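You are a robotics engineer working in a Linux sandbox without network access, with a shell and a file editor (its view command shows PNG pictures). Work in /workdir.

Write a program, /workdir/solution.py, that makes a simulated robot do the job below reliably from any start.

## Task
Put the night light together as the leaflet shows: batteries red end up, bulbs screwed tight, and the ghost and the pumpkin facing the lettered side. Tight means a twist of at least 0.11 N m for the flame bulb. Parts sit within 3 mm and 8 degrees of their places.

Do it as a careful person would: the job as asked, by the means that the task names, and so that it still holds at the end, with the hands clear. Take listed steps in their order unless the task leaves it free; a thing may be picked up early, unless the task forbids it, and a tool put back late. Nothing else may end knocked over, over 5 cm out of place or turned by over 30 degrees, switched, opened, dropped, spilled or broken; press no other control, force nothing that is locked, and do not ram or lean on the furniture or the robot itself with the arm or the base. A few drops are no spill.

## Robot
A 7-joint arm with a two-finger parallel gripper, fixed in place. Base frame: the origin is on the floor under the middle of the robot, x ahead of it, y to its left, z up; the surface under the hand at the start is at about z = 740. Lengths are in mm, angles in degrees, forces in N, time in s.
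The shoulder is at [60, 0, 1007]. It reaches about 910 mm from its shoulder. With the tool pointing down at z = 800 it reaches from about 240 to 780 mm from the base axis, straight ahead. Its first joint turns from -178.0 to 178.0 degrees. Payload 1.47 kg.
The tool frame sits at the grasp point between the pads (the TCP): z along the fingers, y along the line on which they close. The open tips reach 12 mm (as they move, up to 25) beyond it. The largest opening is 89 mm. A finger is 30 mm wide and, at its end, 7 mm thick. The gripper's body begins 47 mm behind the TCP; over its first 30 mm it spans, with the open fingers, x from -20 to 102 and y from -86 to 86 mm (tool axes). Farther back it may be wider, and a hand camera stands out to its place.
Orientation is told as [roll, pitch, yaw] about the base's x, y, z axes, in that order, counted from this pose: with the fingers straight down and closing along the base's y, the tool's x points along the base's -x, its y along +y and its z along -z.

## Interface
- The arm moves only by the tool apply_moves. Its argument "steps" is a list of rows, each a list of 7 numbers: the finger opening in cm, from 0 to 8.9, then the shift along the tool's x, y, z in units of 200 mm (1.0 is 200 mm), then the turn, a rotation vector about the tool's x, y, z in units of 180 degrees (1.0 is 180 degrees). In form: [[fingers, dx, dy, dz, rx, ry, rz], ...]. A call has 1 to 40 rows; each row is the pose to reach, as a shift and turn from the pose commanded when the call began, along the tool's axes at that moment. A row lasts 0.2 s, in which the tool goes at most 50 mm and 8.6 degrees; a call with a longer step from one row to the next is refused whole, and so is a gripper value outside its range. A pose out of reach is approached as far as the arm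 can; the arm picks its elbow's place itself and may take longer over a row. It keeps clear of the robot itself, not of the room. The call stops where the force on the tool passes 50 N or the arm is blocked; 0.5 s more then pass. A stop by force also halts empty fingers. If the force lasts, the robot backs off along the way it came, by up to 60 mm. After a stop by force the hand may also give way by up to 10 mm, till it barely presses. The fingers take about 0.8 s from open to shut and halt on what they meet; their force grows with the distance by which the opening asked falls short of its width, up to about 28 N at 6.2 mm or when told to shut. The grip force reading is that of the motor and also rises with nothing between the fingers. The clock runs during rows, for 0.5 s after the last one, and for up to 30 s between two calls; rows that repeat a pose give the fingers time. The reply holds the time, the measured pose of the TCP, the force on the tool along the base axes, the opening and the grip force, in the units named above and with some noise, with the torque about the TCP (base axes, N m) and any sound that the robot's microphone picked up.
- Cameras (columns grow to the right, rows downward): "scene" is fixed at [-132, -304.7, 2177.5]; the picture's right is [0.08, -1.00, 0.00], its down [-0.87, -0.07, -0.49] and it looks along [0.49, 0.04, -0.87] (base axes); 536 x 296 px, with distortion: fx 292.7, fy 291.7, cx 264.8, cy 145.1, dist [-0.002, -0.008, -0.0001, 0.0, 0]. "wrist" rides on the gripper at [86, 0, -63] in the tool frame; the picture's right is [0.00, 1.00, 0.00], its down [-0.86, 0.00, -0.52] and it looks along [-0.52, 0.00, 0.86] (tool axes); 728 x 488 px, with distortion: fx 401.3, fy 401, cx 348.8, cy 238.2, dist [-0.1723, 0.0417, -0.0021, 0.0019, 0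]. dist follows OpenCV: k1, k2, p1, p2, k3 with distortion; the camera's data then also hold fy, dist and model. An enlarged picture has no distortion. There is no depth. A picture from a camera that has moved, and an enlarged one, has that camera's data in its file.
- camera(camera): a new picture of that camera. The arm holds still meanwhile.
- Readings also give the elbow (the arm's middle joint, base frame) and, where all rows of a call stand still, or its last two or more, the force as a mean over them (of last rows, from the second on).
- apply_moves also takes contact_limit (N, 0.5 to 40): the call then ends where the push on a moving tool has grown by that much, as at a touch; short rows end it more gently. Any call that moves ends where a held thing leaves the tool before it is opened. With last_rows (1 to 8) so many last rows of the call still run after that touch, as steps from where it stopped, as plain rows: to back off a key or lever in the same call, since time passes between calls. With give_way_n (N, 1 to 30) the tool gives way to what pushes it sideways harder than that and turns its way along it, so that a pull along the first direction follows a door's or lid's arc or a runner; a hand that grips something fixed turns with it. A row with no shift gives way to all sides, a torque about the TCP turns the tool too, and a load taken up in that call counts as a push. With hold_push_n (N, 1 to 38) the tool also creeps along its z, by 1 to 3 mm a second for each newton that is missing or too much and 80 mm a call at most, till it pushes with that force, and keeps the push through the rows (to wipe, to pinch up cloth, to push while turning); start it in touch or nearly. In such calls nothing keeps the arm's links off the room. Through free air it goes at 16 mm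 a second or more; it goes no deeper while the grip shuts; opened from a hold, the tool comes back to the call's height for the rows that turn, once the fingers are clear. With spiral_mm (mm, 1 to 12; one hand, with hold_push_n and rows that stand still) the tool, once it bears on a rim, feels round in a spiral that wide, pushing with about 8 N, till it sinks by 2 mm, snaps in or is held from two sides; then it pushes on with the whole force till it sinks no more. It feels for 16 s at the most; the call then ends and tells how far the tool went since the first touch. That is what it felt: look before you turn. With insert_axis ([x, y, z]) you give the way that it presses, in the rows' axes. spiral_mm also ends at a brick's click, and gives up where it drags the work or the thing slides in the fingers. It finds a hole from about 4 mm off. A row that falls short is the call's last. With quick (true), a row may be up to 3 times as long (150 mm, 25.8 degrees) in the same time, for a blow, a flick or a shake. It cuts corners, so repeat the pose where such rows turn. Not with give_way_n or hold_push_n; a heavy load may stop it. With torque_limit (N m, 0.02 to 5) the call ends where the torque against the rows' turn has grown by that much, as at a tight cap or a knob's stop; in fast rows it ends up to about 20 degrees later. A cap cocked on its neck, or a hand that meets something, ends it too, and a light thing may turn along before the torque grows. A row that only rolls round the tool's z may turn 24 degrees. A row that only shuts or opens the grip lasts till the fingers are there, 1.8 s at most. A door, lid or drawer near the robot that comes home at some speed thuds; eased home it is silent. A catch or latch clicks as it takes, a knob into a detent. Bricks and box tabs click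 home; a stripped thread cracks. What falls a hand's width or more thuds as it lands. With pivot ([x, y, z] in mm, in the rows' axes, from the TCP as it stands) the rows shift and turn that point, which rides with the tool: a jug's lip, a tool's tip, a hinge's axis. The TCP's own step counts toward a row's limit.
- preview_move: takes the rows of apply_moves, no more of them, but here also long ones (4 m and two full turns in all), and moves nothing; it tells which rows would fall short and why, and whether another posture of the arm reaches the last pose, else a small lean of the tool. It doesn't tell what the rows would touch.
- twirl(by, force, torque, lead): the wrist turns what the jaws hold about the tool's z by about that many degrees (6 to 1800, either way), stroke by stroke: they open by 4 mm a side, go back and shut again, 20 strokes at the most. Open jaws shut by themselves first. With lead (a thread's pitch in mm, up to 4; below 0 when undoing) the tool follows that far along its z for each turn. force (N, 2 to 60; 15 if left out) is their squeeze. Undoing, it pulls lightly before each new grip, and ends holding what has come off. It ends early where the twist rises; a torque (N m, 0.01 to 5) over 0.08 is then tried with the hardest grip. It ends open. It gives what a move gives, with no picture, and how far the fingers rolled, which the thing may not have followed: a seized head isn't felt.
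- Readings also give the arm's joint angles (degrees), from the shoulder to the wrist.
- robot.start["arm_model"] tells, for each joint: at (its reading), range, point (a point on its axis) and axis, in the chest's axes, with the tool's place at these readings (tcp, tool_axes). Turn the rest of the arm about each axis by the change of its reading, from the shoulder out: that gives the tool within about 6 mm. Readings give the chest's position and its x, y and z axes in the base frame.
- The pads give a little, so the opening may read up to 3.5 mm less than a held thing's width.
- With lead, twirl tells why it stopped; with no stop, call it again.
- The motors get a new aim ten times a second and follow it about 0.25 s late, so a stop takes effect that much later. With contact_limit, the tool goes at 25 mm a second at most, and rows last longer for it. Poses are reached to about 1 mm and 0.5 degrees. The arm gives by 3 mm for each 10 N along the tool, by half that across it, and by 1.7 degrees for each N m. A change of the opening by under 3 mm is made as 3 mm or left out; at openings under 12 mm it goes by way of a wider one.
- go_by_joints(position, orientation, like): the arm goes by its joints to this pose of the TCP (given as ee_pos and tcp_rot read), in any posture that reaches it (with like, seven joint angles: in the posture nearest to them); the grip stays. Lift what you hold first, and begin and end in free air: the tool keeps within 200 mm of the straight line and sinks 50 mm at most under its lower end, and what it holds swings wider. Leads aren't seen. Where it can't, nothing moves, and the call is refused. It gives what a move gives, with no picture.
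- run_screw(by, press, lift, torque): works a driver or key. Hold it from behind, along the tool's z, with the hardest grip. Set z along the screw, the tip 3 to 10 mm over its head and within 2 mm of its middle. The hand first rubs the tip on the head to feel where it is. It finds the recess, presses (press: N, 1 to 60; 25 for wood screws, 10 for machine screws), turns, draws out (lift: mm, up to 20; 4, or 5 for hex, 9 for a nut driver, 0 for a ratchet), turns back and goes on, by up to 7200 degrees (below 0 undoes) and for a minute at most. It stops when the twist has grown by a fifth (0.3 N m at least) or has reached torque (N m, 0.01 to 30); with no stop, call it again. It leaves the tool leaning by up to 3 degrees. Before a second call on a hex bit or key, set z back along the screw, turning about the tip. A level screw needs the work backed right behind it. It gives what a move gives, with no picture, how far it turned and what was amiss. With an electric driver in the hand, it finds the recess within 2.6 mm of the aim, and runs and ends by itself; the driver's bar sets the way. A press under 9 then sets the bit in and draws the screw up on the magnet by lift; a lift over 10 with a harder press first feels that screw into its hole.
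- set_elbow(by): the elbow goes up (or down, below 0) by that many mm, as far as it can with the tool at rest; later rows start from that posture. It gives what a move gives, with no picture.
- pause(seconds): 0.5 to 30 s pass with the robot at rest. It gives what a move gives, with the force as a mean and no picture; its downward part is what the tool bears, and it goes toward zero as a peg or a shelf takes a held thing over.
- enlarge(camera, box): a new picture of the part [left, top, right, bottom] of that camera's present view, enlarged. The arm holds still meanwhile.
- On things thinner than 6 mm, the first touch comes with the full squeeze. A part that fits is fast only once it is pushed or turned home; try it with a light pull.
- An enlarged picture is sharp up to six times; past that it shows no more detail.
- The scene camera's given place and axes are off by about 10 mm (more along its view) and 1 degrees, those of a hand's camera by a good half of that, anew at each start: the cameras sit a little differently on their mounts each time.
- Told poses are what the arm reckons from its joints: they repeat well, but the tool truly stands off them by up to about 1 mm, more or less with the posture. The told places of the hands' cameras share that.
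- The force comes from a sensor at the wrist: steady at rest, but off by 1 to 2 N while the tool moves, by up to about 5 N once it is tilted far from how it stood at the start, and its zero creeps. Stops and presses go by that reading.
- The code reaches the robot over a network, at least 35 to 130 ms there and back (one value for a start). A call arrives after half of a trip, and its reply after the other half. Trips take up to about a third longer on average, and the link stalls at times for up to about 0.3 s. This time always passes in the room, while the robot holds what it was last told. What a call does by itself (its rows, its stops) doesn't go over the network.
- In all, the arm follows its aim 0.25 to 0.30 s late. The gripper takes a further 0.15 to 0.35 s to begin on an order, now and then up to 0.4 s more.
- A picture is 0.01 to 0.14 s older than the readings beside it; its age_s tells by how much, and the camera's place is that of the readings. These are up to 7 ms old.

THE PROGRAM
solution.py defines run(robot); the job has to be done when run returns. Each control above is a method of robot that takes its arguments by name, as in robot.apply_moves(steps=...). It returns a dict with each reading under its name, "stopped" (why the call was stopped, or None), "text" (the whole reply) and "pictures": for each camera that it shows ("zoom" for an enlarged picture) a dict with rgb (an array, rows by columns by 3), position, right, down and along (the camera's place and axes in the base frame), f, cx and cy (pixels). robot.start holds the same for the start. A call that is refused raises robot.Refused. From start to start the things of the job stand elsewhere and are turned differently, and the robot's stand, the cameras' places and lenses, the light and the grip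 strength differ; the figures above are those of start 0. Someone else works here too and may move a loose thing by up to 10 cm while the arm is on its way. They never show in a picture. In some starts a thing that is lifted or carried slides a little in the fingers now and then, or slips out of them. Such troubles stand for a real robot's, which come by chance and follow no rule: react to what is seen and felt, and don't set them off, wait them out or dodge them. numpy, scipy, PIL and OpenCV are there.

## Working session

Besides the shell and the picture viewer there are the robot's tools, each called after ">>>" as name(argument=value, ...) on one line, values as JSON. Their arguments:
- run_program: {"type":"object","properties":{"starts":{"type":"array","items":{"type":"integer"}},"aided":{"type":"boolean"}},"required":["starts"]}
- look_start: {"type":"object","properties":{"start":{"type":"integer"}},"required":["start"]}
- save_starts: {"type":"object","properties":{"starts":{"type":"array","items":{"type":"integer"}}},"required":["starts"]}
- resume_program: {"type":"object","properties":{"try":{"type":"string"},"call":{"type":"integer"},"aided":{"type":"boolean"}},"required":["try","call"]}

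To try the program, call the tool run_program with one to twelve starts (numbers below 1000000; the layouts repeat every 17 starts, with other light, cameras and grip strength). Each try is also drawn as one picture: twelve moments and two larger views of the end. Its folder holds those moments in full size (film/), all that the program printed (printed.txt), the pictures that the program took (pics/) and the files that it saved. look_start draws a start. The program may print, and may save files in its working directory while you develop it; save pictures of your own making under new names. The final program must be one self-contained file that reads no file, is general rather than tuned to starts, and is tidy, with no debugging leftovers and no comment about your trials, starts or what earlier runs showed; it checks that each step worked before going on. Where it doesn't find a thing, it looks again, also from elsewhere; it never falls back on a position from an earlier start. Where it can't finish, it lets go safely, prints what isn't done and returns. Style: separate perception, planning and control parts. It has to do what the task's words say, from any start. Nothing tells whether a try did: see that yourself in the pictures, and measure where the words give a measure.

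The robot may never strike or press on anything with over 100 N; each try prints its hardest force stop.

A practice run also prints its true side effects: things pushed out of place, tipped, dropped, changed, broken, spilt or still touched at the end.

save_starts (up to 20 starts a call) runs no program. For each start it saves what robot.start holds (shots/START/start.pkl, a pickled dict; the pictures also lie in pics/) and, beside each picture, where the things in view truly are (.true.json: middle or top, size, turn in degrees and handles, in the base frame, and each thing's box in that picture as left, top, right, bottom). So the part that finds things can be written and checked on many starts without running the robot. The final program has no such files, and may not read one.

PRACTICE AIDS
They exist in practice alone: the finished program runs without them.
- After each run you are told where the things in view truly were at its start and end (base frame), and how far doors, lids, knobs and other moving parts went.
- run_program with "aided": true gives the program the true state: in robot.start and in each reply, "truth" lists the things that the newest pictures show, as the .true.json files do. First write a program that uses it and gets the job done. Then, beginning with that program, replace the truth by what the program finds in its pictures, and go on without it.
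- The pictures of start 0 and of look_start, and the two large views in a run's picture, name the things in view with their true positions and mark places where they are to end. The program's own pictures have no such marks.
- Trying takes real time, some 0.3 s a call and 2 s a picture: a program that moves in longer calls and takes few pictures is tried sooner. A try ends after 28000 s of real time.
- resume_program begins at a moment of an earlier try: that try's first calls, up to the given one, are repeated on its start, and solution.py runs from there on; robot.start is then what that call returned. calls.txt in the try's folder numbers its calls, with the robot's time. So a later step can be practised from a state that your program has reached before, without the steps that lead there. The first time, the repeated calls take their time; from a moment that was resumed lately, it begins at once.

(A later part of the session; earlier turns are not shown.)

>>> run_program(starts=[17,20,22,23,24,26,29,32,33,8,13], aided=true)

```text
start 17: the program ran to its end; ended at 49 s after 23 calls; force stops 0; side effects: none; picture: runs/018_start17/film.png
truly, at the start (base frame, mm): candle stand middle [561.0, 163.0, 809.0], turned -132.0 degrees; drip collar middle [448.0, 263.0, 755.0], turned -138.0 degrees; battery middle [527.0, 275.0, 771.0], turned 43.0 degrees; drip collar middle [177.0, 385.0, 755.0], turned 27.0 degrees; battery middle [131.0, 462.0, 765.0], turned -69.0 degrees; drip collar middle [298.0, 429.0, 755.0], turned 135.0 degrees; battery middle [223.0, 346.0, 771.0], turned 40.0 degrees; ghost shade middle [675.0, -131.0, 776.0], turned 50.0 degrees; pumpkin shade middle [584.0, 327.0, 774.0], turned 124.0 degrees; candy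 corn shade middle [837.0, 4.0, 777.0], turned -122.0 degrees; flame bulb middle [562.0, 34.0, 761.0], turned -66.0 degrees; flame bulb middle [853.0, 148.0, 753.0], turned 35.0 degrees; flame bulb middle [761.0, -118.0, 761.0], turned -177.0 degrees
truly, at the end (base frame, mm): candle stand middle [561.0, 163.0, 809.0], turned -132.0 degrees; drip collar middle [448.0, 263.0, 755.0], turned -138.0 degrees; battery middle [527.0, 275.0, 771.0], turned 43.0 degrees; battery middle [131.0, 462.0, 765.0], turned -69.0 degrees; drip collar middle [298.0, 429.0, 755.0], turned 135.0 degrees; ghost shade middle [675.0, -131.0, 776.0], turned 50.0 degrees; pumpkin shade middle [584.0, 327.0, 774.0], turned 124.0 degrees; candy corn shade middle [837.0, 4.0, 777.0], turned -122.0 degrees; flame bulb middle [562.0, 34.0, 761.0], turned -66.0 degrees; flame bulb middle [853.0, 148.0, 753.0], turned 35.0 degrees; flame bulb middle [761.0, -118.0, 761.0], turned -177.0 degrees
Giving up: the mat isn't found
Not done: collar on the left tube, collar on the right tube, collar on the middle tube, battery on the left tube, battery on the right tube, battery on the middle tube, bulb on the left tube, bulb on the right tube, bulb on the middle tube, ghost on the left tube, corn on the right tube, pumpkin on the middle tube

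start 20: the program ran to its end; ended at 1168 s after 460 calls; force stops 0; side effects: none; picture: runs/018_start20/film.png
truly, at the start (base frame, mm): candle stand middle [515.0, -144.0, 809.0], turned -88.0 degrees; drip collar middle [353.0, -144.0, 755.0], turned 29.0 degrees; drip collar middle [300.0, 75.0, 755.0], turned 167.0 degrees; battery middle [559.0, 54.0, 771.0], turned 4.0 degrees; drip collar middle [539.0, 167.0, 755.0], turned -57.0 degrees; battery middle [444.0, 134.0, 771.0], turned 28.0 degrees; ghost shade middle [284.0, -691.0, 770.0], turned 31.0 degrees; pumpkin shade middle [421.0, -409.0, 774.0], turned 80.0 degrees; candy corn shade middle [517.0, -583.0, 777.0], turned -110.0 degrees; flame bulb middle [544.0, -481.0, 761.0], turned -71.0 degrees; night light leaflet middle [695.0, -135.0, 873.0], turned -94.0 degrees; lamp board middle [402.0, -205.0, 751.0], turned -90.0 degrees
truly, at the end (base frame, mm): candle stand middle [516.0, -144.0, 809.0], turned -88.0 degrees; drip collar middle [519.0, -224.0, 795.0], turned 37.0 degrees; drip collar middle [516.0, -144.0, 820.0], turned 144.0 degrees; drip collar middle [513.0, -64.0, 795.0], turned -50.0 degrees; ghost shade middle [513.0, -64.0, 890.0], turned -86.0 degrees; pumpkin shade middle [515.0, -144.0, 913.0], turned -88.0 degrees; candy corn shade middle [519.0, -225.0, 891.0], turned -85.0 degrees; flame bulb middle [513.0, -64.0, 866.0], turned 66.0 degrees; flame bulb middle [516.0, -144.0, 891.0], turned 138.0 degrees; flame bulb middle [519.0, -224.0, 866.0], turned -96.0 degrees; night light leaflet middle [695.0, -135.0, 873.0], turned -94.0 degrees; lamp board middle [402.0, -205.0, 751.0], turned -90.0 degrees
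truly, parts that move: brown carton left bottom flap turns from 90 (shut) to 0 (open) degrees: 0 at the start, 0 to 0 on the way, 0 at the end; brown carton left wall turns from 90 (shut) to 0 (open) degrees: 2 at the start, 2 to 2 on the way, 2 at the end; brown carton back bottom flap turns from 90 (shut) to 0 (open) degrees: 0 at the start, 0 to 0 on the way, 0 at the end
battery, middle tube: the battery slipped out of the fingers
bulb, middle tube: the bulb slipped out of the fingers
The night light is put together.

start 22: the program ran to its end; ended at 1011 s after 374 calls; force stops 0; side effects: none; picture: runs/018_start22/film.png
truly, at the start (base frame, mm): candle stand middle [509.0, -110.0, 809.0], turned -90.0 degrees; drip collar middle [388.0, 98.0, 755.0], turned 58.0 degrees; battery middle [575.0, 91.0, 771.0], turned -115.0 degrees; drip collar middle [593.0, 269.0, 755.0], turned 125.0 degrees; battery middle [457.0, 157.0, 771.0], turned 136.0 degrees; drip collar middle [355.0, 275.0, 755.0], turned 165.0 degrees; battery middle [389.0, 345.0, 765.0], turned -80.0 degrees; ghost shade middle [433.0, -369.0, 776.0], turned 59.0 degrees; pumpkin shade middle [414.0, -164.0, 774.0], turned -30.0 degrees; candy corn shade middle [554.0, -427.0, 777.0], turned -54.0 degrees; flame bulb middle [486.0, -278.0, 761.0], turned 7.0 degrees; flame bulb middle [436.0, -571.0, 755.0], turned 146.0 degrees; flame bulb middle [633.0, -529.0, 755.0], turned 108.0 degrees; lamp board middle [449.0, -110.0, 751.0], turned -90.0 degrees; night light leaflet middle [778.0, -77.0, 873.0], turned -90.0 degrees
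truly, at the end (base frame, mm): candle stand middle [510.0, -110.0, 809.0], turned -90.0 degrees; drip collar middle [510.0, -110.0, 820.0], turned 46.0 degrees; drip collar middle [510.0, -190.0, 795.0], turned 51.0 degrees; drip collar middle [510.0, -29.0, 795.0], turned 119.0 degrees; ghost shade middle [511.0, -30.0, 890.0], turned -90.0 degrees; pumpkin shade middle [511.0, -110.0, 913.0], turned -93.0 degrees; candy corn shade middle [510.0, -190.0, 891.0], turned -37.0 degrees; flame bulb middle [510.0, -110.0, 891.0], turned -8.0 degrees; flame bulb middle [510.0, -190.0, 866.0], turned -89.0 degrees; flame bulb middle [511.0, -30.0, 866.0], turned -11.0 degrees; lamp board middle [449.0, -110.0, 751.0], turned -90.0 degrees; night light leaflet middle [778.0, -77.0, 873.0], turned -90.0 degrees
collar, middle tube: the fingers missed the collar
collar, middle tube: the collar wasn't where it had been seen
The night light is put together.

start 23: the program ran to its end; ended at 994 s after 364 calls; force stops 0; side effects: none; picture: runs/018_start23/film.png
truly, at the start (base frame, mm): candle stand middle [438.0, 353.0, 809.0], turned -45.0 degrees; drip collar middle [273.0, 368.0, 755.0], turned 148.0 degrees; battery middle [356.0, 503.0, 771.0], turned -102.0 degrees; drip collar middle [133.0, 665.0, 754.0], turned 119.0 degrees; drip collar middle [204.0, 566.0, 755.0], turned -163.0 degrees; ghost shade middle [754.0, 76.0, 776.0], turned -87.0 degrees; pumpkin shade middle [530.0, 185.0, 774.0], turned -36.0 degrees; candy corn shade middle [745.0, 179.0, 777.0], turned -130.0 degrees; flame bulb middle [455.0, 141.0, 761.0], turned -26.0 degrees; flame bulb middle [672.0, -84.0, 753.0], turned -80.0 degrees; flame bulb middle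 [678.0, 151.0, 761.0], turned -138.0 degrees; lamp board middle [395.0, 310.0, 751.0], turned -45.0 degrees; night light leaflet middle [642.0, 519.0, 873.0], turned -57.0 degrees
truly, at the end (base frame, mm): candle stand middle [438.0, 352.0, 809.0], turned -45.0 degrees; drip collar middle [382.0, 409.0, 795.0], turned 104.0 degrees; drip collar middle [494.0, 295.0, 795.0], turned 74.0 degrees; drip collar middle [438.0, 352.0, 820.0], turned 165.0 degrees; ghost shade middle [381.0, 409.0, 890.0], turned -48.0 degrees; pumpkin shade middle [437.0, 353.0, 913.0], turned -47.0 degrees; candy corn shade middle [494.0, 296.0, 891.0], turned -113.0 degrees; flame bulb middle [494.0, 295.0, 866.0], turned -41.0 degrees; flame bulb middle [438.0, 352.0, 891.0], turned 134.0 degrees; flame bulb middle [381.0, 409.0, 866.0], turned 133.0 degrees; lamp board middle [395.0, 310.0, 751.0], turned -45.0 degrees; night light leaflet middle [642.0, 519.0, 873.0], turned -57.0 degrees
The night light is put together.

start 24: the program ran to its end; ended at 1151 s after 448 calls; force stops 0; side effects: none; picture: runs/018_start24/film.png
truly, at the start (base frame, mm): candle stand middle [558.0, -195.0, 809.0], turned -101.0 degrees; drip collar middle [388.0, -75.0, 755.0], turned 84.0 degrees; battery middle [362.0, -17.0, 771.0], turned 125.0 degrees; drip collar middle [396.0, 87.0, 755.0], turned 47.0 degrees; battery middle [591.0, 131.0, 771.0], turned -173.0 degrees; drip collar middle [592.0, 27.0, 755.0], turned -32.0 degrees; battery middle [491.0, 232.0, 765.0], turned -171.0 degrees; ghost shade middle [416.0, -697.0, 770.0], turned -100.0 degrees; pumpkin shade middle [439.0, -341.0, 774.0], turned 135.0 degrees; candy corn shade middle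 [393.0, -619.0, 777.0], turned -105.0 degrees; flame bulb middle [362.0, -315.0, 761.0], turned -4.0 degrees; flame bulb middle [611.0, -555.0, 755.0], turned 168.0 degrees; flame bulb middle [357.0, -452.0, 761.0], turned 133.0 degrees; lamp board middle [449.0, -210.0, 751.0], turned -90.0 degrees; night light leaflet middle [770.0, -259.0, 873.0], turned -97.0 degrees
truly, at the end (base frame, mm): candle stand middle [558.0, -194.0, 809.0], turned -101.0 degrees; drip collar middle [559.0, -194.0, 820.0], turned 81.0 degrees; drip collar middle [543.0, -273.0, 795.0], turned 6.0 degrees; drip collar middle [574.0, -115.0, 795.0], turned -45.0 degrees; ghost shade middle [573.0, -115.0, 890.0], turned -103.0 degrees; pumpkin shade middle [559.0, -194.0, 914.0], turned -99.0 degrees; candy corn shade middle [543.0, -273.0, 891.0], turned -70.0 degrees; flame bulb middle [543.0, -273.0, 866.0], turned -112.0 degrees; flame bulb middle [558.0, -194.0, 891.0], turned -112.0 degrees; flame bulb middle [574.0, -116.0, 866.0], turned 59.0 degrees; lamp board middle [449.0, -210.0, 751.0], turned -90.0 degrees; night light leaflet middle [770.0, -259.0, 873.0], turned -97.0 degrees
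bulb, left tube: the fingers missed the bulb
bulb, left tube: the bulb can't go on its tube in this grasp
bulb, middle tube: the bulb wasn't where it had been seen
The night light is put together.

start 26: the program ran to its end; ended at 1071 s after 399 calls; force stops 0; side effects: none; picture: runs/018_start26/film.png
truly, at the start (base frame, mm): candle stand middle [478.0, 312.0, 809.0], turned -45.0 degrees; drip collar middle [361.0, 280.0, 755.0], turned 171.0 degrees; battery middle [254.0, 277.0, 771.0], turned -119.0 degrees; drip collar middle [117.0, 418.0, 755.0], turned 44.0 degrees; battery middle [338.0, 549.0, 771.0], turned -136.0 degrees; drip collar middle [229.0, 494.0, 755.0], turned 118.0 degrees; battery middle [206.0, 568.0, 771.0], turned 141.0 degrees; ghost shade middle [731.0, -64.0, 774.0], turned -52.0 degrees; pumpkin shade middle [477.0, 148.0, 774.0], turned 152.0 degrees; candy corn shade middle [598.0, 28.0, 777.0], turned 114.0 degrees; flame bulb middle [548.0, 66.0, 761.0], turned 15.0 degrees; flame bulb middle [821.0, 72.0, 761.0], turned 111.0 degrees; flame bulb middle [856.0, -7.0, 755.0], turned -119.0 degrees; lamp board middle [436.0, 270.0, 751.0], turned -45.0 degrees
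truly, at the end (base frame, mm): candle stand middle [478.0, 312.0, 809.0], turned -45.0 degrees; drip collar middle [479.0, 311.0, 820.0], turned 172.0 degrees; drip collar middle [534.0, 256.0, 795.0], turned -3.0 degrees; drip collar middle [421.0, 369.0, 795.0], turned 97.0 degrees; ghost shade middle [421.0, 369.0, 890.0], turned -46.0 degrees; pumpkin shade middle [478.0, 311.0, 914.0], turned -40.0 degrees; candy corn shade middle [535.0, 255.0, 891.0], turned 144.0 degrees; flame bulb middle [478.0, 312.0, 891.0], turned -71.0 degrees; flame bulb middle [422.0, 368.0, 866.0], turned 149.0 degrees; flame bulb middle [535.0, 255.0, 866.0], turned -44.0 degrees; lamp board middle [436.0, 269.0, 751.0], turned -45.0 degrees; night light leaflet middle [662.0, 474.0, 873.0], turned -50.0 degrees
ghost, left tube: the ghost is turned by -9 degrees
The night light is put together.

start 29: the program ran to its end; ended at 1050 s after 373 calls; force stops 0; side effects: none; picture: runs/018_start29/film.png
truly, at the start (base frame, mm): candle stand middle [529.0, 404.0, 809.0], turned 128.0 degrees; drip collar middle [360.0, 323.0, 755.0], turned 153.0 degrees; battery middle [242.0, 388.0, 771.0], turned -7.0 degrees; drip collar middle [227.0, 524.0, 755.0], turned -51.0 degrees; battery middle [194.0, 665.0, 765.0], turned 152.0 degrees; drip collar middle [127.0, 494.0, 755.0], turned -66.0 degrees; battery middle [102.0, 589.0, 765.0], turned -33.0 degrees; ghost shade middle [801.0, 151.0, 776.0], turned 118.0 degrees; pumpkin shade middle [517.0, 138.0, 774.0], turned 101.0 degrees; candy corn shade middle [687.0, 179.0, 777.0], turned 133.0 degrees; flame bulb middle [672.0, 292.0, 761.0], turned -43.0 degrees; flame bulb middle [742.0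, 224.0, 761.0], turned -63.0 degrees; flame bulb middle [886.0, 119.0, 761.0], turned 38.0 degrees; lamp board middle [474.0, 310.0, 751.0], turned -44.0 degrees
truly, at the end (base frame, mm): candle stand middle [529.0, 404.0, 809.0], turned 128.0 degrees; drip collar middle [480.0, 468.0, 795.0], turned 147.0 degrees; drip collar middle [578.0, 340.0, 795.0], turned -140.0 degrees; drip collar middle [528.0, 404.0, 820.0], turned -117.0 degrees; ghost shade middle [577.0, 341.0, 890.0], turned 131.0 degrees; pumpkin shade middle [529.0, 404.0, 913.0], turned 129.0 degrees; candy corn shade middle [479.0, 468.0, 891.0], turned -174.0 degrees; flame bulb middle [578.0, 341.0, 866.0], turned -62.0 degrees; flame bulb middle [479.0, 467.0, 866.0], turned 148.0 degrees; flame bulb middle [529.0, 404.0, 891.0], turned 143.0 degrees; lamp board middle [475.0, 310.0, 751.0], turned -44.0 degrees; night light leaflet middle [710.0, 507.0, 873.0], turned -42.0 degrees
truly, parts that move: brown carton left bottom flap turns from 90 (shut) to 0 (open) degrees: 0 at the start, 0 to 0 on the way, 0 at the end; brown carton back bottom flap turns from 90 (shut) to 0 (open) degrees: 0 at the start, 0 to 0 on the way, 0 at the end
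The night light is put together.

start 32: the program ran to its end; ended at 1074 s after 414 calls; force stops 0; side effects: none; picture: runs/018_start32/film.png
truly, at the start (base frame, mm): candle stand middle [459.0, -210.0, 809.0], turned -90.0 degrees; drip collar middle [328.0, -242.0, 755.0], turned 99.0 degrees; battery middle [594.0, -125.0, 747.0], turned -92.0 degrees; drip collar middle [350.0, 98.0, 755.0], turned 2.0 degrees; drip collar middle [297.0, 183.0, 755.0], turned -23.0 degrees; battery middle [546.0, 138.0, 771.0], turned -19.0 degrees; ghost shade middle [396.0, -635.0, 776.0], turned 165.0 degrees; pumpkin shade middle [292.0, -351.0, 774.0], turned -63.0 degrees; candy corn shade middle [278.0, -588.0, 777.0], turned -49.0 degrees; flame bulb middle [491.0, -442.0, 761.0], turned -31.0 degrees; flame bulb middle [603.0, -555.0, 753.0], turned 69.0 degrees; flame bulb middle [344.0, -539.0, 761.0], turned 76.0 degrees; lamp board middle [399.0, -210.0, 751.0], turned -90.0 degrees; night light leaflet middle [737.0, -229.0, 873.0], turned -101.0 degrees
truly, at the end (base frame, mm): candle stand middle [459.0, -209.0, 809.0], turned -90.0 degrees; drip collar middle [459.0, -129.0, 795.0], turned 147.0 degrees; drip collar middle [460.0, -290.0, 795.0], turned -52.0 degrees; drip collar middle [458.0, -210.0, 820.0], turned -82.0 degrees; ghost shade middle [459.0, -130.0, 890.0], turned -90.0 degrees; pumpkin shade middle [459.0, -209.0, 913.0], turned -93.0 degrees; candy corn shade middle [459.0, -290.0, 891.0], turned -3.0 degrees; flame bulb middle [459.0, -289.0, 866.0], turned -150.0 degrees; flame bulb middle [459.0, -209.0, 891.0], turned 139.0 degrees; flame bulb middle [459.0, -129.0, 866.0], turned 26.0 degrees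; lamp board middle [399.0, -210.0, 751.0], turned -90.0 degrees; night light leaflet middle [737.0, -229.0, 873.0], turned -101.0 degrees
battery, middle tube: the fingers missed the battery
battery, middle tube: the battery wasn't where it had been seen
The night light is put together.

start 33: the program ran to its end; ended at 724 s after 312 calls; force stops 0; side effects: none; picture: runs/018_start33/film.png
truly, at the start (base frame, mm): candle stand middle [367.0, 424.0, 809.0], turned -45.0 degrees; drip collar middle [189.0, 419.0, 755.0], turned 22.0 degrees; battery middle [361.0, 569.0, 771.0], turned -169.0 degrees; drip collar middle [66.0, 475.0, 755.0], turned 158.0 degrees; battery middle [175.0, 692.0, 771.0], turned -32.0 degrees; drip collar middle [154.0, 786.0, 754.0], turned 137.0 degrees; battery middle [168.0, 600.0, 771.0], turned -68.0 degrees; ghost shade middle [590.0, 233.0, 776.0], turned 74.0 degrees; pumpkin shade middle [271.0, 320.0, 774.0], turned 0.0 degrees; candy corn shade middle [540.0, 103.0, 777.0], turned -169.0 degrees; flame bulb middle [534.0, 272.0, 761.0], turned 152.0 degrees; flame bulb middle [726.0, 261.0, 753.0], turned 1.0 degrees; lamp board middle [325.0, 381.0, 751.0], turned -45.0 degrees
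truly, at the end (base frame, mm): candle stand middle [368.0, 424.0, 809.0], turned -45.0 degrees; drip collar middle [424.0, 368.0, 795.0], turned -10.0 degrees; battery middle [368.0, 423.0, 854.0], turned 169.0 degrees; drip collar middle [312.0, 480.0, 795.0], turned -172.0 degrees; drip collar middle [368.0, 423.0, 820.0], turned 19.0 degrees; battery middle [424.0, 367.0, 829.0], turned -102.0 degrees; ghost shade middle [312.0, 480.0, 890.0], turned -46.0 degrees; pumpkin shade middle [271.0, 320.0, 774.0], turned 0.0 degrees; flame bulb middle [311.0, 480.0, 866.0], turned 149.0 degrees; flame bulb middle [726.0, 261.0, 753.0], turned 1.0 degrees; lamp board middle [325.0, 381.0, 751.0], turned -45.0 degrees; night light leaflet middle [499.0, 614.0, 873.0], turned -43.0 degrees
truly, parts that move: brown carton left bottom flap turns from 90 (shut) to 0 (open) degrees: 0 at the start, 0 to 0 on the way, 0 at the end; brown carton front bottom flap turns from 90 (shut) to 0 (open) degrees: 0 at the start, 0 to 0 on the way, 0 at the end
bulb, right tube: the way down is barred
bulb, right tube: the way down is barred
bulb, right tube: the way down is barred
bulb, right tube: the way down is barred
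bulb, right tube: the way down is barred
bulb, right tube: the way down is barred
bulb, right tube: the way down is barred
bulb, right tube: the way down is barred
bulb, right tube: the way down is barred
bulb, right tube: the way down is barred
bulb, middle tube: the way down is barred
bulb, middle tube: the way down is barred
bulb, middle tube: the way down is barred
bulb, middle tube: the way down is barred
bulb, middle tube: the way down is barred
bulb, middle tube: the way down is barred
bulb, middle tube: the way down is barred
bulb, middle tube: the way down is barred
bulb, middle tube: the way down is barred
bulb, middle tube: the way down is barred
Not done: bulb on the right tube, bulb on the middle tube, corn on the right tube, pumpkin on the middle tube

start 8: the program ran to its end; ended at 1035 s after 376 calls; force stops 0; side effects: none; picture: runs/018_start8/film.png
truly, at the start (base frame, mm): candle stand middle [327.0, -98.0, 809.0], turned -67.0 degrees; drip collar middle [439.0, 99.0, 755.0], turned -137.0 degrees; battery middle [534.0, -91.0, 771.0], turned -89.0 degrees; drip collar middle [587.0, 168.0, 755.0], turned -63.0 degrees; battery middle [456.0, 299.0, 771.0], turned -142.0 degrees; drip collar middle [395.0, 293.0, 755.0], turned 60.0 degrees; battery middle [510.0, 280.0, 771.0], turned -16.0 degrees; ghost shade middle [626.0, -510.0, 770.0], turned 7.0 degrees; pumpkin shade middle [488.0, -178.0, 774.0], turned 85.0 degrees; candy corn shade middle [383.0, -509.0, 777.0], turned 154.0 degrees; flame bulb middle [352.0, -325.0, 761.0], turned -107.0 degrees; flame bulb middle [629.0, -350.0, 755.0], turned -81.0 degrees; flame bulb middle [350.0, -403.0, 761.0], turned -117.0 degrees; lamp board middle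 [439.0, -107.0, 751.0], turned -91.0 degrees
truly, at the end (base frame, mm): candle stand middle [325.0, -99.0, 809.0], turned -69.0 degrees; drip collar middle [325.0, -100.0, 820.0], turned 149.0 degrees; drip collar middle [355.0, -174.0, 795.0], turned -118.0 degrees; drip collar middle [297.0, -25.0, 795.0], turned 6.0 degrees; ghost shade middle [297.0, -25.0, 890.0], turned -68.0 degrees; pumpkin shade middle [326.0, -100.0, 913.0], turned -69.0 degrees; candy corn shade middle [355.0, -175.0, 891.0], turned -167.0 degrees; flame bulb middle [296.0, -25.0, 866.0], turned 52.0 degrees; flame bulb middle [325.0, -99.0, 891.0], turned -9.0 degrees; flame bulb middle [354.0, -174.0, 866.0], turned 34.0 degrees; lamp board middle [439.0, -107.0, 751.0], turned -91.0 degrees
collar, middle tube: the fingers missed the collar
collar, middle tube: the collar wasn't where it had been seen
The night light is put together.

start 13: the program ran to its end; ended at 974 s after 378 calls; force stops 0; side effects: none; picture: runs/018_start13/film.png
truly, at the start (base frame, mm): candle stand middle [505.0, 320.0, 809.0], turned 152.0 degrees; drip collar middle [341.0, 303.0, 755.0], turned -19.0 degrees; battery middle [329.0, 425.0, 771.0], turned 31.0 degrees; drip collar middle [157.0, 445.0, 755.0], turned 41.0 degrees; battery middle [219.0, 589.0, 771.0], turned 55.0 degrees; drip collar middle [186.0, 366.0, 755.0], turned 28.0 degrees; battery middle [356.0, 512.0, 771.0], turned 81.0 degrees; ghost shade middle [789.0, 163.0, 773.0], turned -103.0 degrees; pumpkin shade middle [588.0, 59.0, 774.0], turned 16.0 degrees; candy corn shade middle [833.0, 82.0, 777.0], turned 74.0 degrees; flame bulb middle [528.0, 1.0, 761.0], turned -119.0 degrees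; flame bulb middle [744.0, -2.0, 761.0], turned 1.0 degrees; flame bulb middle [725.0, -88.0, 761.0], turned -49.0 degrees; lamp board middle [463.0, 232.0, 751.0], turned -45.0 degrees
truly, at the end (base frame, mm): candle stand middle [505.0, 320.0, 809.0], turned 152.0 degrees; drip collar middle [576.0, 282.0, 795.0], turned -14.0 degrees; drip collar middle [505.0, 320.0, 820.0], turned -2.0 degrees; drip collar middle [435.0, 358.0, 795.0], turned -1.0 degrees; ghost shade middle [576.0, 282.0, 890.0], turned 152.0 degrees; pumpkin shade middle [505.0, 320.0, 913.0], turned 152.0 degrees; candy corn shade middle [434.0, 357.0, 891.0], turned 105.0 degrees; flame bulb middle [576.0, 282.0, 866.0], turned -53.0 degrees; flame bulb middle [505.0, 320.0, 891.0], turned 129.0 degrees; flame bulb middle [435.0, 357.0, 866.0], turned 144.0 degrees; lamp board middle [463.0, 232.0, 751.0], turned -45.0 degrees; night light leaflet middle [670.0, 504.0, 873.0], turned -40.0 degrees
The night light is put together.
```

```bash
cd /workdir; ls; ls runs | tail -20; wc -l src/*; cat dev/mk.sh
```

```text
__pycache__
dev
pics
runs
shots
solution.py
src
start0
015_start11
015_start14
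015_start4
017_start11
017_start13
017_start14
017_start2
017_start4
017_start8
018_start13
018_start17
018_start20
018_start22
018_start23
018_start24
018_start26
018_start29
018_start32
018_start33
018_start8
   215 src/a_geom.py
   233 src/b_models.py
   240 src/c_view.py
    48 src/d1_mat.py
   417 src/d2_find.py
    76 src/e_calib.py
    63 src/f_kin.py
   154 src/g_plan.py
   260 src/h_grasp.py
   117 src/k_hand.py
    85 src/l_mover.py
   176 src/m_scout.py
   270 src/n_job.py
  2354 total
#!/bin/bash
cd /workdir; cat src/*.py "$@" > solution.py; python3 -m py_compile solution.py
```

```bash
cd /workdir; cat src/m_scout.py
```

```text
def surroundings(*clouds):
    """The corners of a box around these points, with a margin."""
    points = np.vstack(clouds)
    return grid_points(*np.transpose([points.min(axis=0) - 4, points.max(axis=0) + 4]))


class Scout:
    """Takes the camera about and keeps the world up to date."""

    def __init__(self, mover):
        self.mover, self.hand = mover, mover.hand
        self.planner, self.world = mover.planner, mover.world

    def _views_from(self, tools):
        views = []
        for tool in filter(None, tools):
            if self.world.load is None:
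                self.hand.asked_opening = 89.0
            try:
                self.mover.travel(tool)
            except Setback:
                continue
            views.append(self.hand.look())
        return views

    def overviews(self, targets, height=430.0):
        return self._views_from(self.planner.overview(target, self.hand.joints, height)
                                for target in targets)

    def _sweep(self, xs=(-390, -130, 130, 390), y=0, height=430.0):
        targets = self.world.mat(grid_points(xs, [y], [0]))
        backward = self.world.mat.local(self.hand.pose.p)[0] > 0
        return self.overviews(targets[::-1] if backward else targets, height)

    def _find_mat(self):
        first, views = self.hand.present_view(), []
        mat = find_mat([first])[0]
        spare = [500 * level(azimuth) + MAT_Z * UP for azimuth in (0, 50, -50, 100, -100)]
        for count, target in enumerate(spare[:1] + spare):
            target = mat.p if mat is not None and count < 2 else target
            if count == 0:
                self.mover.untwist(self.planner.overview(target, self.hand.joints, 520.0)
                                   or self.hand.pose)
            views += self.overviews([target], 520.0)
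            mat, whole = find_mat([first] + views)
            if whole:
                self.world.mat = mat
                return views
        raise Setback("the mat isn't found")

    def _find_fixtures(self, views):
        self.world.mat = find_mat(views)[0]
        self.world.leaflet = find_leaflet(views, self.world) or self.world.leaflet

    def _calibrated_views(self):
        """Pictures of the whole mat and of the stand, with the camera calibrated on them."""
        world, calibration, views = self.world, self.hand.calibration, self._find_mat()
        for height in (430.0, 480.0, 380.0):
            views += self._sweep(height=height)
            calibration.balance, calibration.mount_error = white_balance(views), Pose()
            self._find_fixtures(views)
            world.stand = spot_stand(views, world)
            if world.stand is not None:
                near_views = self._views_from(self.planner.calibration_views(self.hand.joints))
                if calibrate(views + near_views, world) > 0.6 and len(near_views) > 2:
                    self._find_fixtures(views)
                    return views + near_views
            views = []
        raise Setback("the stand isn't found")

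    def survey(self):
        """Finds the mat, the leaflet, the stand and the parts."""
        world, views = self.world, self._calibrated_views()
        world.stand = lettered_way(views, world.stand)
        find_parts(views, world)
        for thing in world.things:
            if thing.kind in FACES:
                read_face(views, world, thing)
                thing.face_known = False
        self.search()

    def recover_stand(self):
        """Finds the stand again after it was moved."""
        for height in (400.0, 480.0, 340.0):
            pose = find_stand(self.overviews([self.world.stand.p], height), self.world)
            if pose is not None:
                return self.world.move_stand(pose)
        raise Setback("the stand isn't found")

    def _update(self, views, border):
        world = self.world
        world.move_stand(find_stand(views, world) or world.stand)
        for thing in vanished(views, world):
            world.lose(thing)
        find_parts(views, world, border)

    def search(self):
        """Looks ever wider, and from ever other places, while parts are missing."""
        world = self.world

        def about_losses():
            spots = [[*(spot + side * world.mat.R[:, 0])[:2], MAT_Z]
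                     for spot in world.losses[-2:] for side in (-70, 70)]
            return self.overviews(np.array(spots), 380.0)

        looks = ((about_losses, 160), (self._sweep, 160),
                 (lambda: self._sweep((-480, -260, 0, 260, 480), 190, 380.0), 280),
                 (lambda: self._sweep((-560, -320, -100, 100, 320, 560), -60, 330.0), 280))
        for look, border in looks:
            views = [] if world.complete else look()
            if views:
                self._update(views, border)
        world.losses.clear()
        if not world.complete:
            world.doubts.clear()

    def close_view(self, target, cloud, azimuth):
        """An enlarged picture of these points, taken toward about this azimuth; or None."""
        tool = (self.planner.close_view(target, self.hand.joints, azimuth)
                or self.planner.close_view(target, self.hand.joints))
        if tool is None:
            return None
        self.mover.travel(tool)
        return self.hand.look_at(surroundings(cloud))

    def find_face(self, thing):
        """Looks at a shade from the sides where its face may be, till it is seen."""
        views = []
        for _ in range(4):
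            wider = thing.middle + 1.5 * (thing.cloud - thing.middle)
            view = self.close_view(thing.middle, wider, heading(thing.pose.R[:, 1]))
            if view is None:
                return
            self.confirm(view, thing)
            views.append(view)
            if read_face(views, self.world, thing):
                return

    def find_on_stand(self, thing, sides):
        """Looks for a part on its tube, and for its face. Returns whether the part is there.

        The sides count from the lettered one; None is the place where the camera is now.
        """
        world, present = self.world, False
        for side in sides:
            top = world.tube_top(thing.tube)
            cloud = np.vstack([thing.cloud, top(TUBE.cloud)])
            view = (self.hand.look_at(surroundings(cloud)) if side is None
                    else self.close_view(thing.middle, cloud, heading(top.R[:, 1]) + side))
            if view is None:
                continue
            seen, share = find_candle([view], world, thing.tube)
            if share < 0.4:
                if side is not None:
                    self.recover_stand()
                continue
            world.move_stand(world.stand.shifted(seen.p - top.p))
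            if find_on_tube(view, world, thing, seen):
                present = True
                if thing.kind not in FACES or read_face([view], world, thing):
                    return True
        thing.face_known = thing.kind not in FACES
        return present

    def confirm(self, view, thing):
        """Updates the pose of a loose thing from a near view, or goes to find it."""
        if not relocate(view, self.world, thing):
            self.give_up(thing, "wasn't where it had been seen")

    def give_up(self, thing, reason):
        """Drops what is known of a loose thing, and searches for it anew."""
        self.world.doubt(thing)
        self.search()
        raise Setback(f"the {thing.kind} {reason}")
```

```bash
cd /workdir; cat src/n_job.py
```

```text
# =============================================================================
# The job
# =============================================================================

# The leaflet's order; the outer candles go first, as they are lower than the middle one.
STEPS = [*product(("collar", "battery", "bulb"), (0, 2, 1)),
         ("ghost", 0), ("corn", 2), ("pumpkin", 1)]
TUBE_NAMES = ("left", "middle", "right")
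MOST_TRIES = 10
SEAT_TOLERANCE, FACE_TOLERANCE = 2.8, 4.5


class Assembler:
    """Puts the parts on their tubes, and checks each before it goes on."""

    def __init__(self, robot):
        self.hand, self.world = Hand(robot), World()
        self.planner = Planner(self.hand.model, self.world, self.hand.told_mount)
        self.mover = Mover(self.hand, self.planner)
        self.scout = Scout(self.mover)

    def undone(self):
        return [(kind, tube) for kind, tube in STEPS
                if not any(thing.checked for thing in self.world.on_tube(tube, kind))]

    def assemble(self):
        """Does the steps in their order. A tube on which one fails gets no further parts."""
        barred = set()
        for kind, tube in self.undone():
            if tube not in barred and not self.complete(kind, tube):
                barred.add(tube)

    def review(self):
        """Checks the shades once more, now that all work about them is over."""
        for kind, tube in STEPS[-3:]:
            for shade in self.world.on_tube(tube, kind):
                shade.checked = False
                self.complete(kind, tube)

    def complete(self, kind, tube):
        for _ in range(MOST_TRIES):
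            try:
                self.attempt(kind, tube)
                return True
            except Setback as setback:
                print(f"{kind}, {TUBE_NAMES[tube]} tube: {setback}")
        return False

    def attempt(self, kind, tube):
        """Takes this step on from wherever it stands."""
        world = self.world
        if world.load is not None:
            self.park(world.load)
        if world.missing(kind) and not world.on_tube(tube, kind):
            self.look_on_tube(kind, tube)
        fresh = not world.on_tube(tube, kind)
        if fresh:
            self.fit(self.fetch(kind, tube), tube)
        thing = world.on_tube(tube, kind)[0]
        if not thing.tight:
            self.screw(thing)
        self.inspect(thing, from_here=fresh)
        thing.checked = True

    def look_on_tube(self, kind, tube):
        """A part that is missing may have slipped onto its tube."""
        thing = Thing(kind, self.world.tube_top(tube).shifted(KINDS[kind].heights[2] * UP))
        thing.tube = tube
        self.world.things.append(thing)
        try:
            present = self.scout.find_on_stand(thing, sides=(0,))
        finally:
            self.world.things.remove(thing)
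        if present:
            self.world.things.append(thing)

    def fetch(self, kind, tube):
        """Returns a part of this kind, held so that it can go on the tube."""
        for _ in range(5):
            if self.world.losses or not self.world.loose(kind):
                self.scout.search()
            if not self.world.loose(kind):
                raise Setback("the part isn't found")
            for thing in self.world.loose(kind):
                if not thing.face_known:
                    self.scout.find_face(thing)
            grasp = self.planner.next_grasp(kind, tube)
            if grasp is None:
                self.scout.give_up(self.world.loose(kind)[0], "is out of the hand's reach")
            if self.take(grasp):
                if grasp.fitting:
                    return grasp.thing
                self.park(grasp.thing)
        raise Setback("no good grasp was found")

    def take(self, grasp):
        """Looks at a thing from above and lifts it. Returns False if it calls for a new plan."""
        thing, planned, world = grasp.thing, grasp.tool, self.world
        self.hand.asked_opening = grasp.opening
        self.mover.travel(planned.shifted(HOVER * approach(planned)))
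        view = self.hand.look()
        self.scout.confirm(view, thing)
        gone = vanished([view], world)
        for other in gone:
            world.lose(other)
        if gone or not grasp.tool.close_to(planned, 7, 10):
            return False
        rise = 110 if world.perched(thing) else 50
        self.mover.grip(grasp)
        self.mover.shift(rise * UP, step=15)
        return True

    def check_grip(self, view, thing):
        if not find_in_hand(view, self.world, thing):
            raise Setback(f"the {thing.kind} doesn't sit well in the fingers")
        if thing.kind in FACES:
            read_face([view], self.world, thing)

    def park(self, thing):
        """Puts the held thing down on a free place of the mat."""
        hand, goal = self.hand, self.planner.parking(thing, thing.held, self.hand.opening)[0]
        goal = goal or self.planner.any_place(thing)
        self.mover.travel(goal.shifted(50 * UP) @ thing.held.inverse())
        find_in_hand(hand.look(), self.world, thing)
        tool = goal @ thing.held.inverse()
        self.mover.go(tool.shifted(50 * UP))
        if not self.mover.go(tool.shifted(8 * UP), step=4, contact_limit=3):
            self.mover.go(tool.shifted(-12 * UP), step=1, contact_limit=2.5)
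        self.mover.release()
        thing.parked = True

    def placed(self, thing, top, height):
        """The pose of a part on a tube's axis, turned no more than it must be."""
        return Pose(top.p + height * UP, top.R if thing.kind in FACES else thing.pose.upright().R)

    def bring(self, thing, tube):
        """Carries the held part to over its tube, and finds both there."""
        world, height = self.world, KINDS[thing.kind].heights[0] + 35
        for _ in range(4):
            goal = self.planner.fitting(thing, thing.held, self.hand.opening, tube,
                                        self.hand.joints)[0]
            if goal is None:
                break
            self.mover.travel(Pose(world.tube_top(tube).p + height * UP, goal.R)
                              @ thing.held.inverse())
            view = self.hand.look()
            self.check_grip(view, thing)
            if not follow_stand(view, world):
                self.scout.recover_stand()
            elif thing.pose.close_to(self.placed(thing, world.tube_top(tube), height), 7, 8):
                return
        raise Setback(f"the {thing.kind} can't go on its tube in this grasp")

    def fit(self, thing, tube):
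        """Puts the held part on its tube and lets go."""
        world, (entering, _, let_go, seated) = self.world, KINDS[thing.kind].heights
        for aside in np.array([(0, 0, 0), (0, 0, 0), (1.5, 0, 0), (-1.5, 0, 0)]):
            self.bring(thing, tube)
            top, gap = world.tube_top(tube), 25 if thing.kind == "collar" else 10
            self.mover.go(self.placed(thing, top, entering + gap) @ thing.held.inverse())
            view = self.hand.look_at(surroundings(thing.cloud, top(TUBE.cloud * [1, 1, 0.6])))
            self.check_grip(view, thing)
            top, share = find_candle([view], world, tube)
            aside = turn(UP, heading(top.p - view.eye)) @ aside
            if share > 0.4 and self.lower(thing, top.shifted(aside)):
                self.mover.release()
                thing.tube, thing.pose = tube, self.placed(thing, top, seated if thing.tight else let_go)
                return
        raise Setback(f"the {thing.kind} doesn't go on")

    def lower(self, thing, top):
        """Feels the held part down onto a tube. If it doesn't engage, lifts it off again."""
        entering, engaged, _, _ = KINDS[thing.kind].heights
        tool = self.placed(thing, top, 0) @ thing.held.inverse()
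        self.mover.go(tool.shifted((entering + 6) * UP))
        self.mover.go(tool.shifted((entering + 4) * UP))
        release, before = self.planner.release_height(thing, top), np.inf
        stopped = self.mover.go(tool.shifted(release * UP), step=1.5, contact_limit=4)
        while stopped and release + 2 < thing.pose.p[2] - top.p[2] < before - 0.7:
            before = thing.pose.p[2] - top.p[2]
            stopped = self.mover.shift((release - before) * UP, step=1.0, contact_limit=4)
        height = thing.pose.p[2] - top.p[2]
        if height > engaged:
            self.mover.shift((entering + 15 - height) * UP, step=8)
        return height <= engaged

    def screw(self, bulb):
        """Takes a bulb that sits on its tube from above, and turns it tight."""
        hand, tool = self.hand, self.planner.screwing(bulb, self.hand.joints)
        if tool is None:
            raise Setback("the hand has no way to the bulb")
        hand.asked_opening, foot = 46.0, bulb.pose.p
        self.mover.travel(tool.shifted(50 * UP))
        self.locate(bulb, from_here=True)
        if bulb.tilt > 6 or self.misfit(bulb)[2] > 9:
            self.take_back(bulb, "isn't on its thread")
        if not hand.pose.close_to(tool, 60, 3):
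            self.mover.travel(tool.shifted(50 * UP))
        tool = tool.shifted(bulb.pose.p - foot)
        self.mover.go(tool.shifted(45 * UP))
        self.mover.go(tool, step=3, contact_limit=4)
        if hand.pose.close_to(tool, 3, 3):
            self.mover.go(tool)
            bulb.tight = any(hand.twirl(1440, TIGHTENING_TORQUE) for _ in range(3))
            hand.set_fingers(46.0)
        self.mover.shift(55 * UP, step=15)
        if not bulb.tight:
            raise Setback("the bulb didn't get tight")

    def misfit(self, thing):
        """How far a part is from its seat, in the stand's axes."""
        return self.world.tube_top(thing.tube).local(thing.pose.p) - KINDS[thing.kind].heights[3] * UP

    def locate(self, thing, from_here):
        """Finds a part on its tube; if need be from several sides."""
        if not self.scout.find_on_stand(thing, [None] * from_here + [0, 40, -40]):
            self.world.lose(thing)
            raise Setback(f"the {thing.kind} isn't on its tube")

    def take_back(self, thing, fault):
        """Counts a part as loose again, to be fitted anew."""
        thing.tube, thing.tight = None, thing.kind != "bulb"
        raise Setback(f"the {thing.kind} {fault}")

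    def fault(self, thing):
        """What is wrong with how a part sits on its tube, or None."""
        askew = wrap(heading(thing.pose.R[:, 1]) - heading(self.world.stand.R[:, 1]))
        if np.linalg.norm(self.misfit(thing)) > SEAT_TOLERANCE or thing.tilt > 6:
            return "isn't seated"
        if not thing.face_known:
            return "doesn't show its face"
        if thing.kind in FACES and abs(askew) > FACE_TOLERANCE:
            return f"is turned by {askew:.0f} degrees"
        return None

    def inspect(self, thing, from_here):
        """Checks that a part sits in its place, the right way round. A fault gets a second look."""
        self.locate(thing, from_here)
        if from_here and self.fault(thing):
            self.locate(thing, from_here=False)
        if self.fault(thing) and thing.kind == "bulb":
            thing.tight = False
            raise Setback("the bulb isn't screwed home")
        if self.fault(thing):
            self.take_back(thing, self.fault(thing))
        thing.pose = self.placed(thing, self.world.tube_top(thing.tube), KINDS[thing.kind].heights[3])

    def withdraw(self):
        """Puts down whatever the hand still holds, and takes the hand clear."""
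        for _ in range(3):
            try:
                if self.world.load is not None:
                    self.park(self.world.load)
                self.mover.travel(self.planner.aloft(self.hand.pose)[0])
                return
            except Setback as setback:
                print(f"withdrawing: {setback}")


def run(robot):
    assembler = Assembler(robot)
    try:
        assembler.scout.survey()
        assembler.assemble()
        assembler.review()
    except (Setback, robot.Refused) as trouble:
        print(f"Giving up: {trouble}")
    assembler.withdraw()
    undone = [f"{kind} on the {TUBE_NAMES[tube]} tube" for kind, tube in assembler.undone()]
    print("Not done: " + ", ".join(undone) if undone else "The night light is put together.")
```

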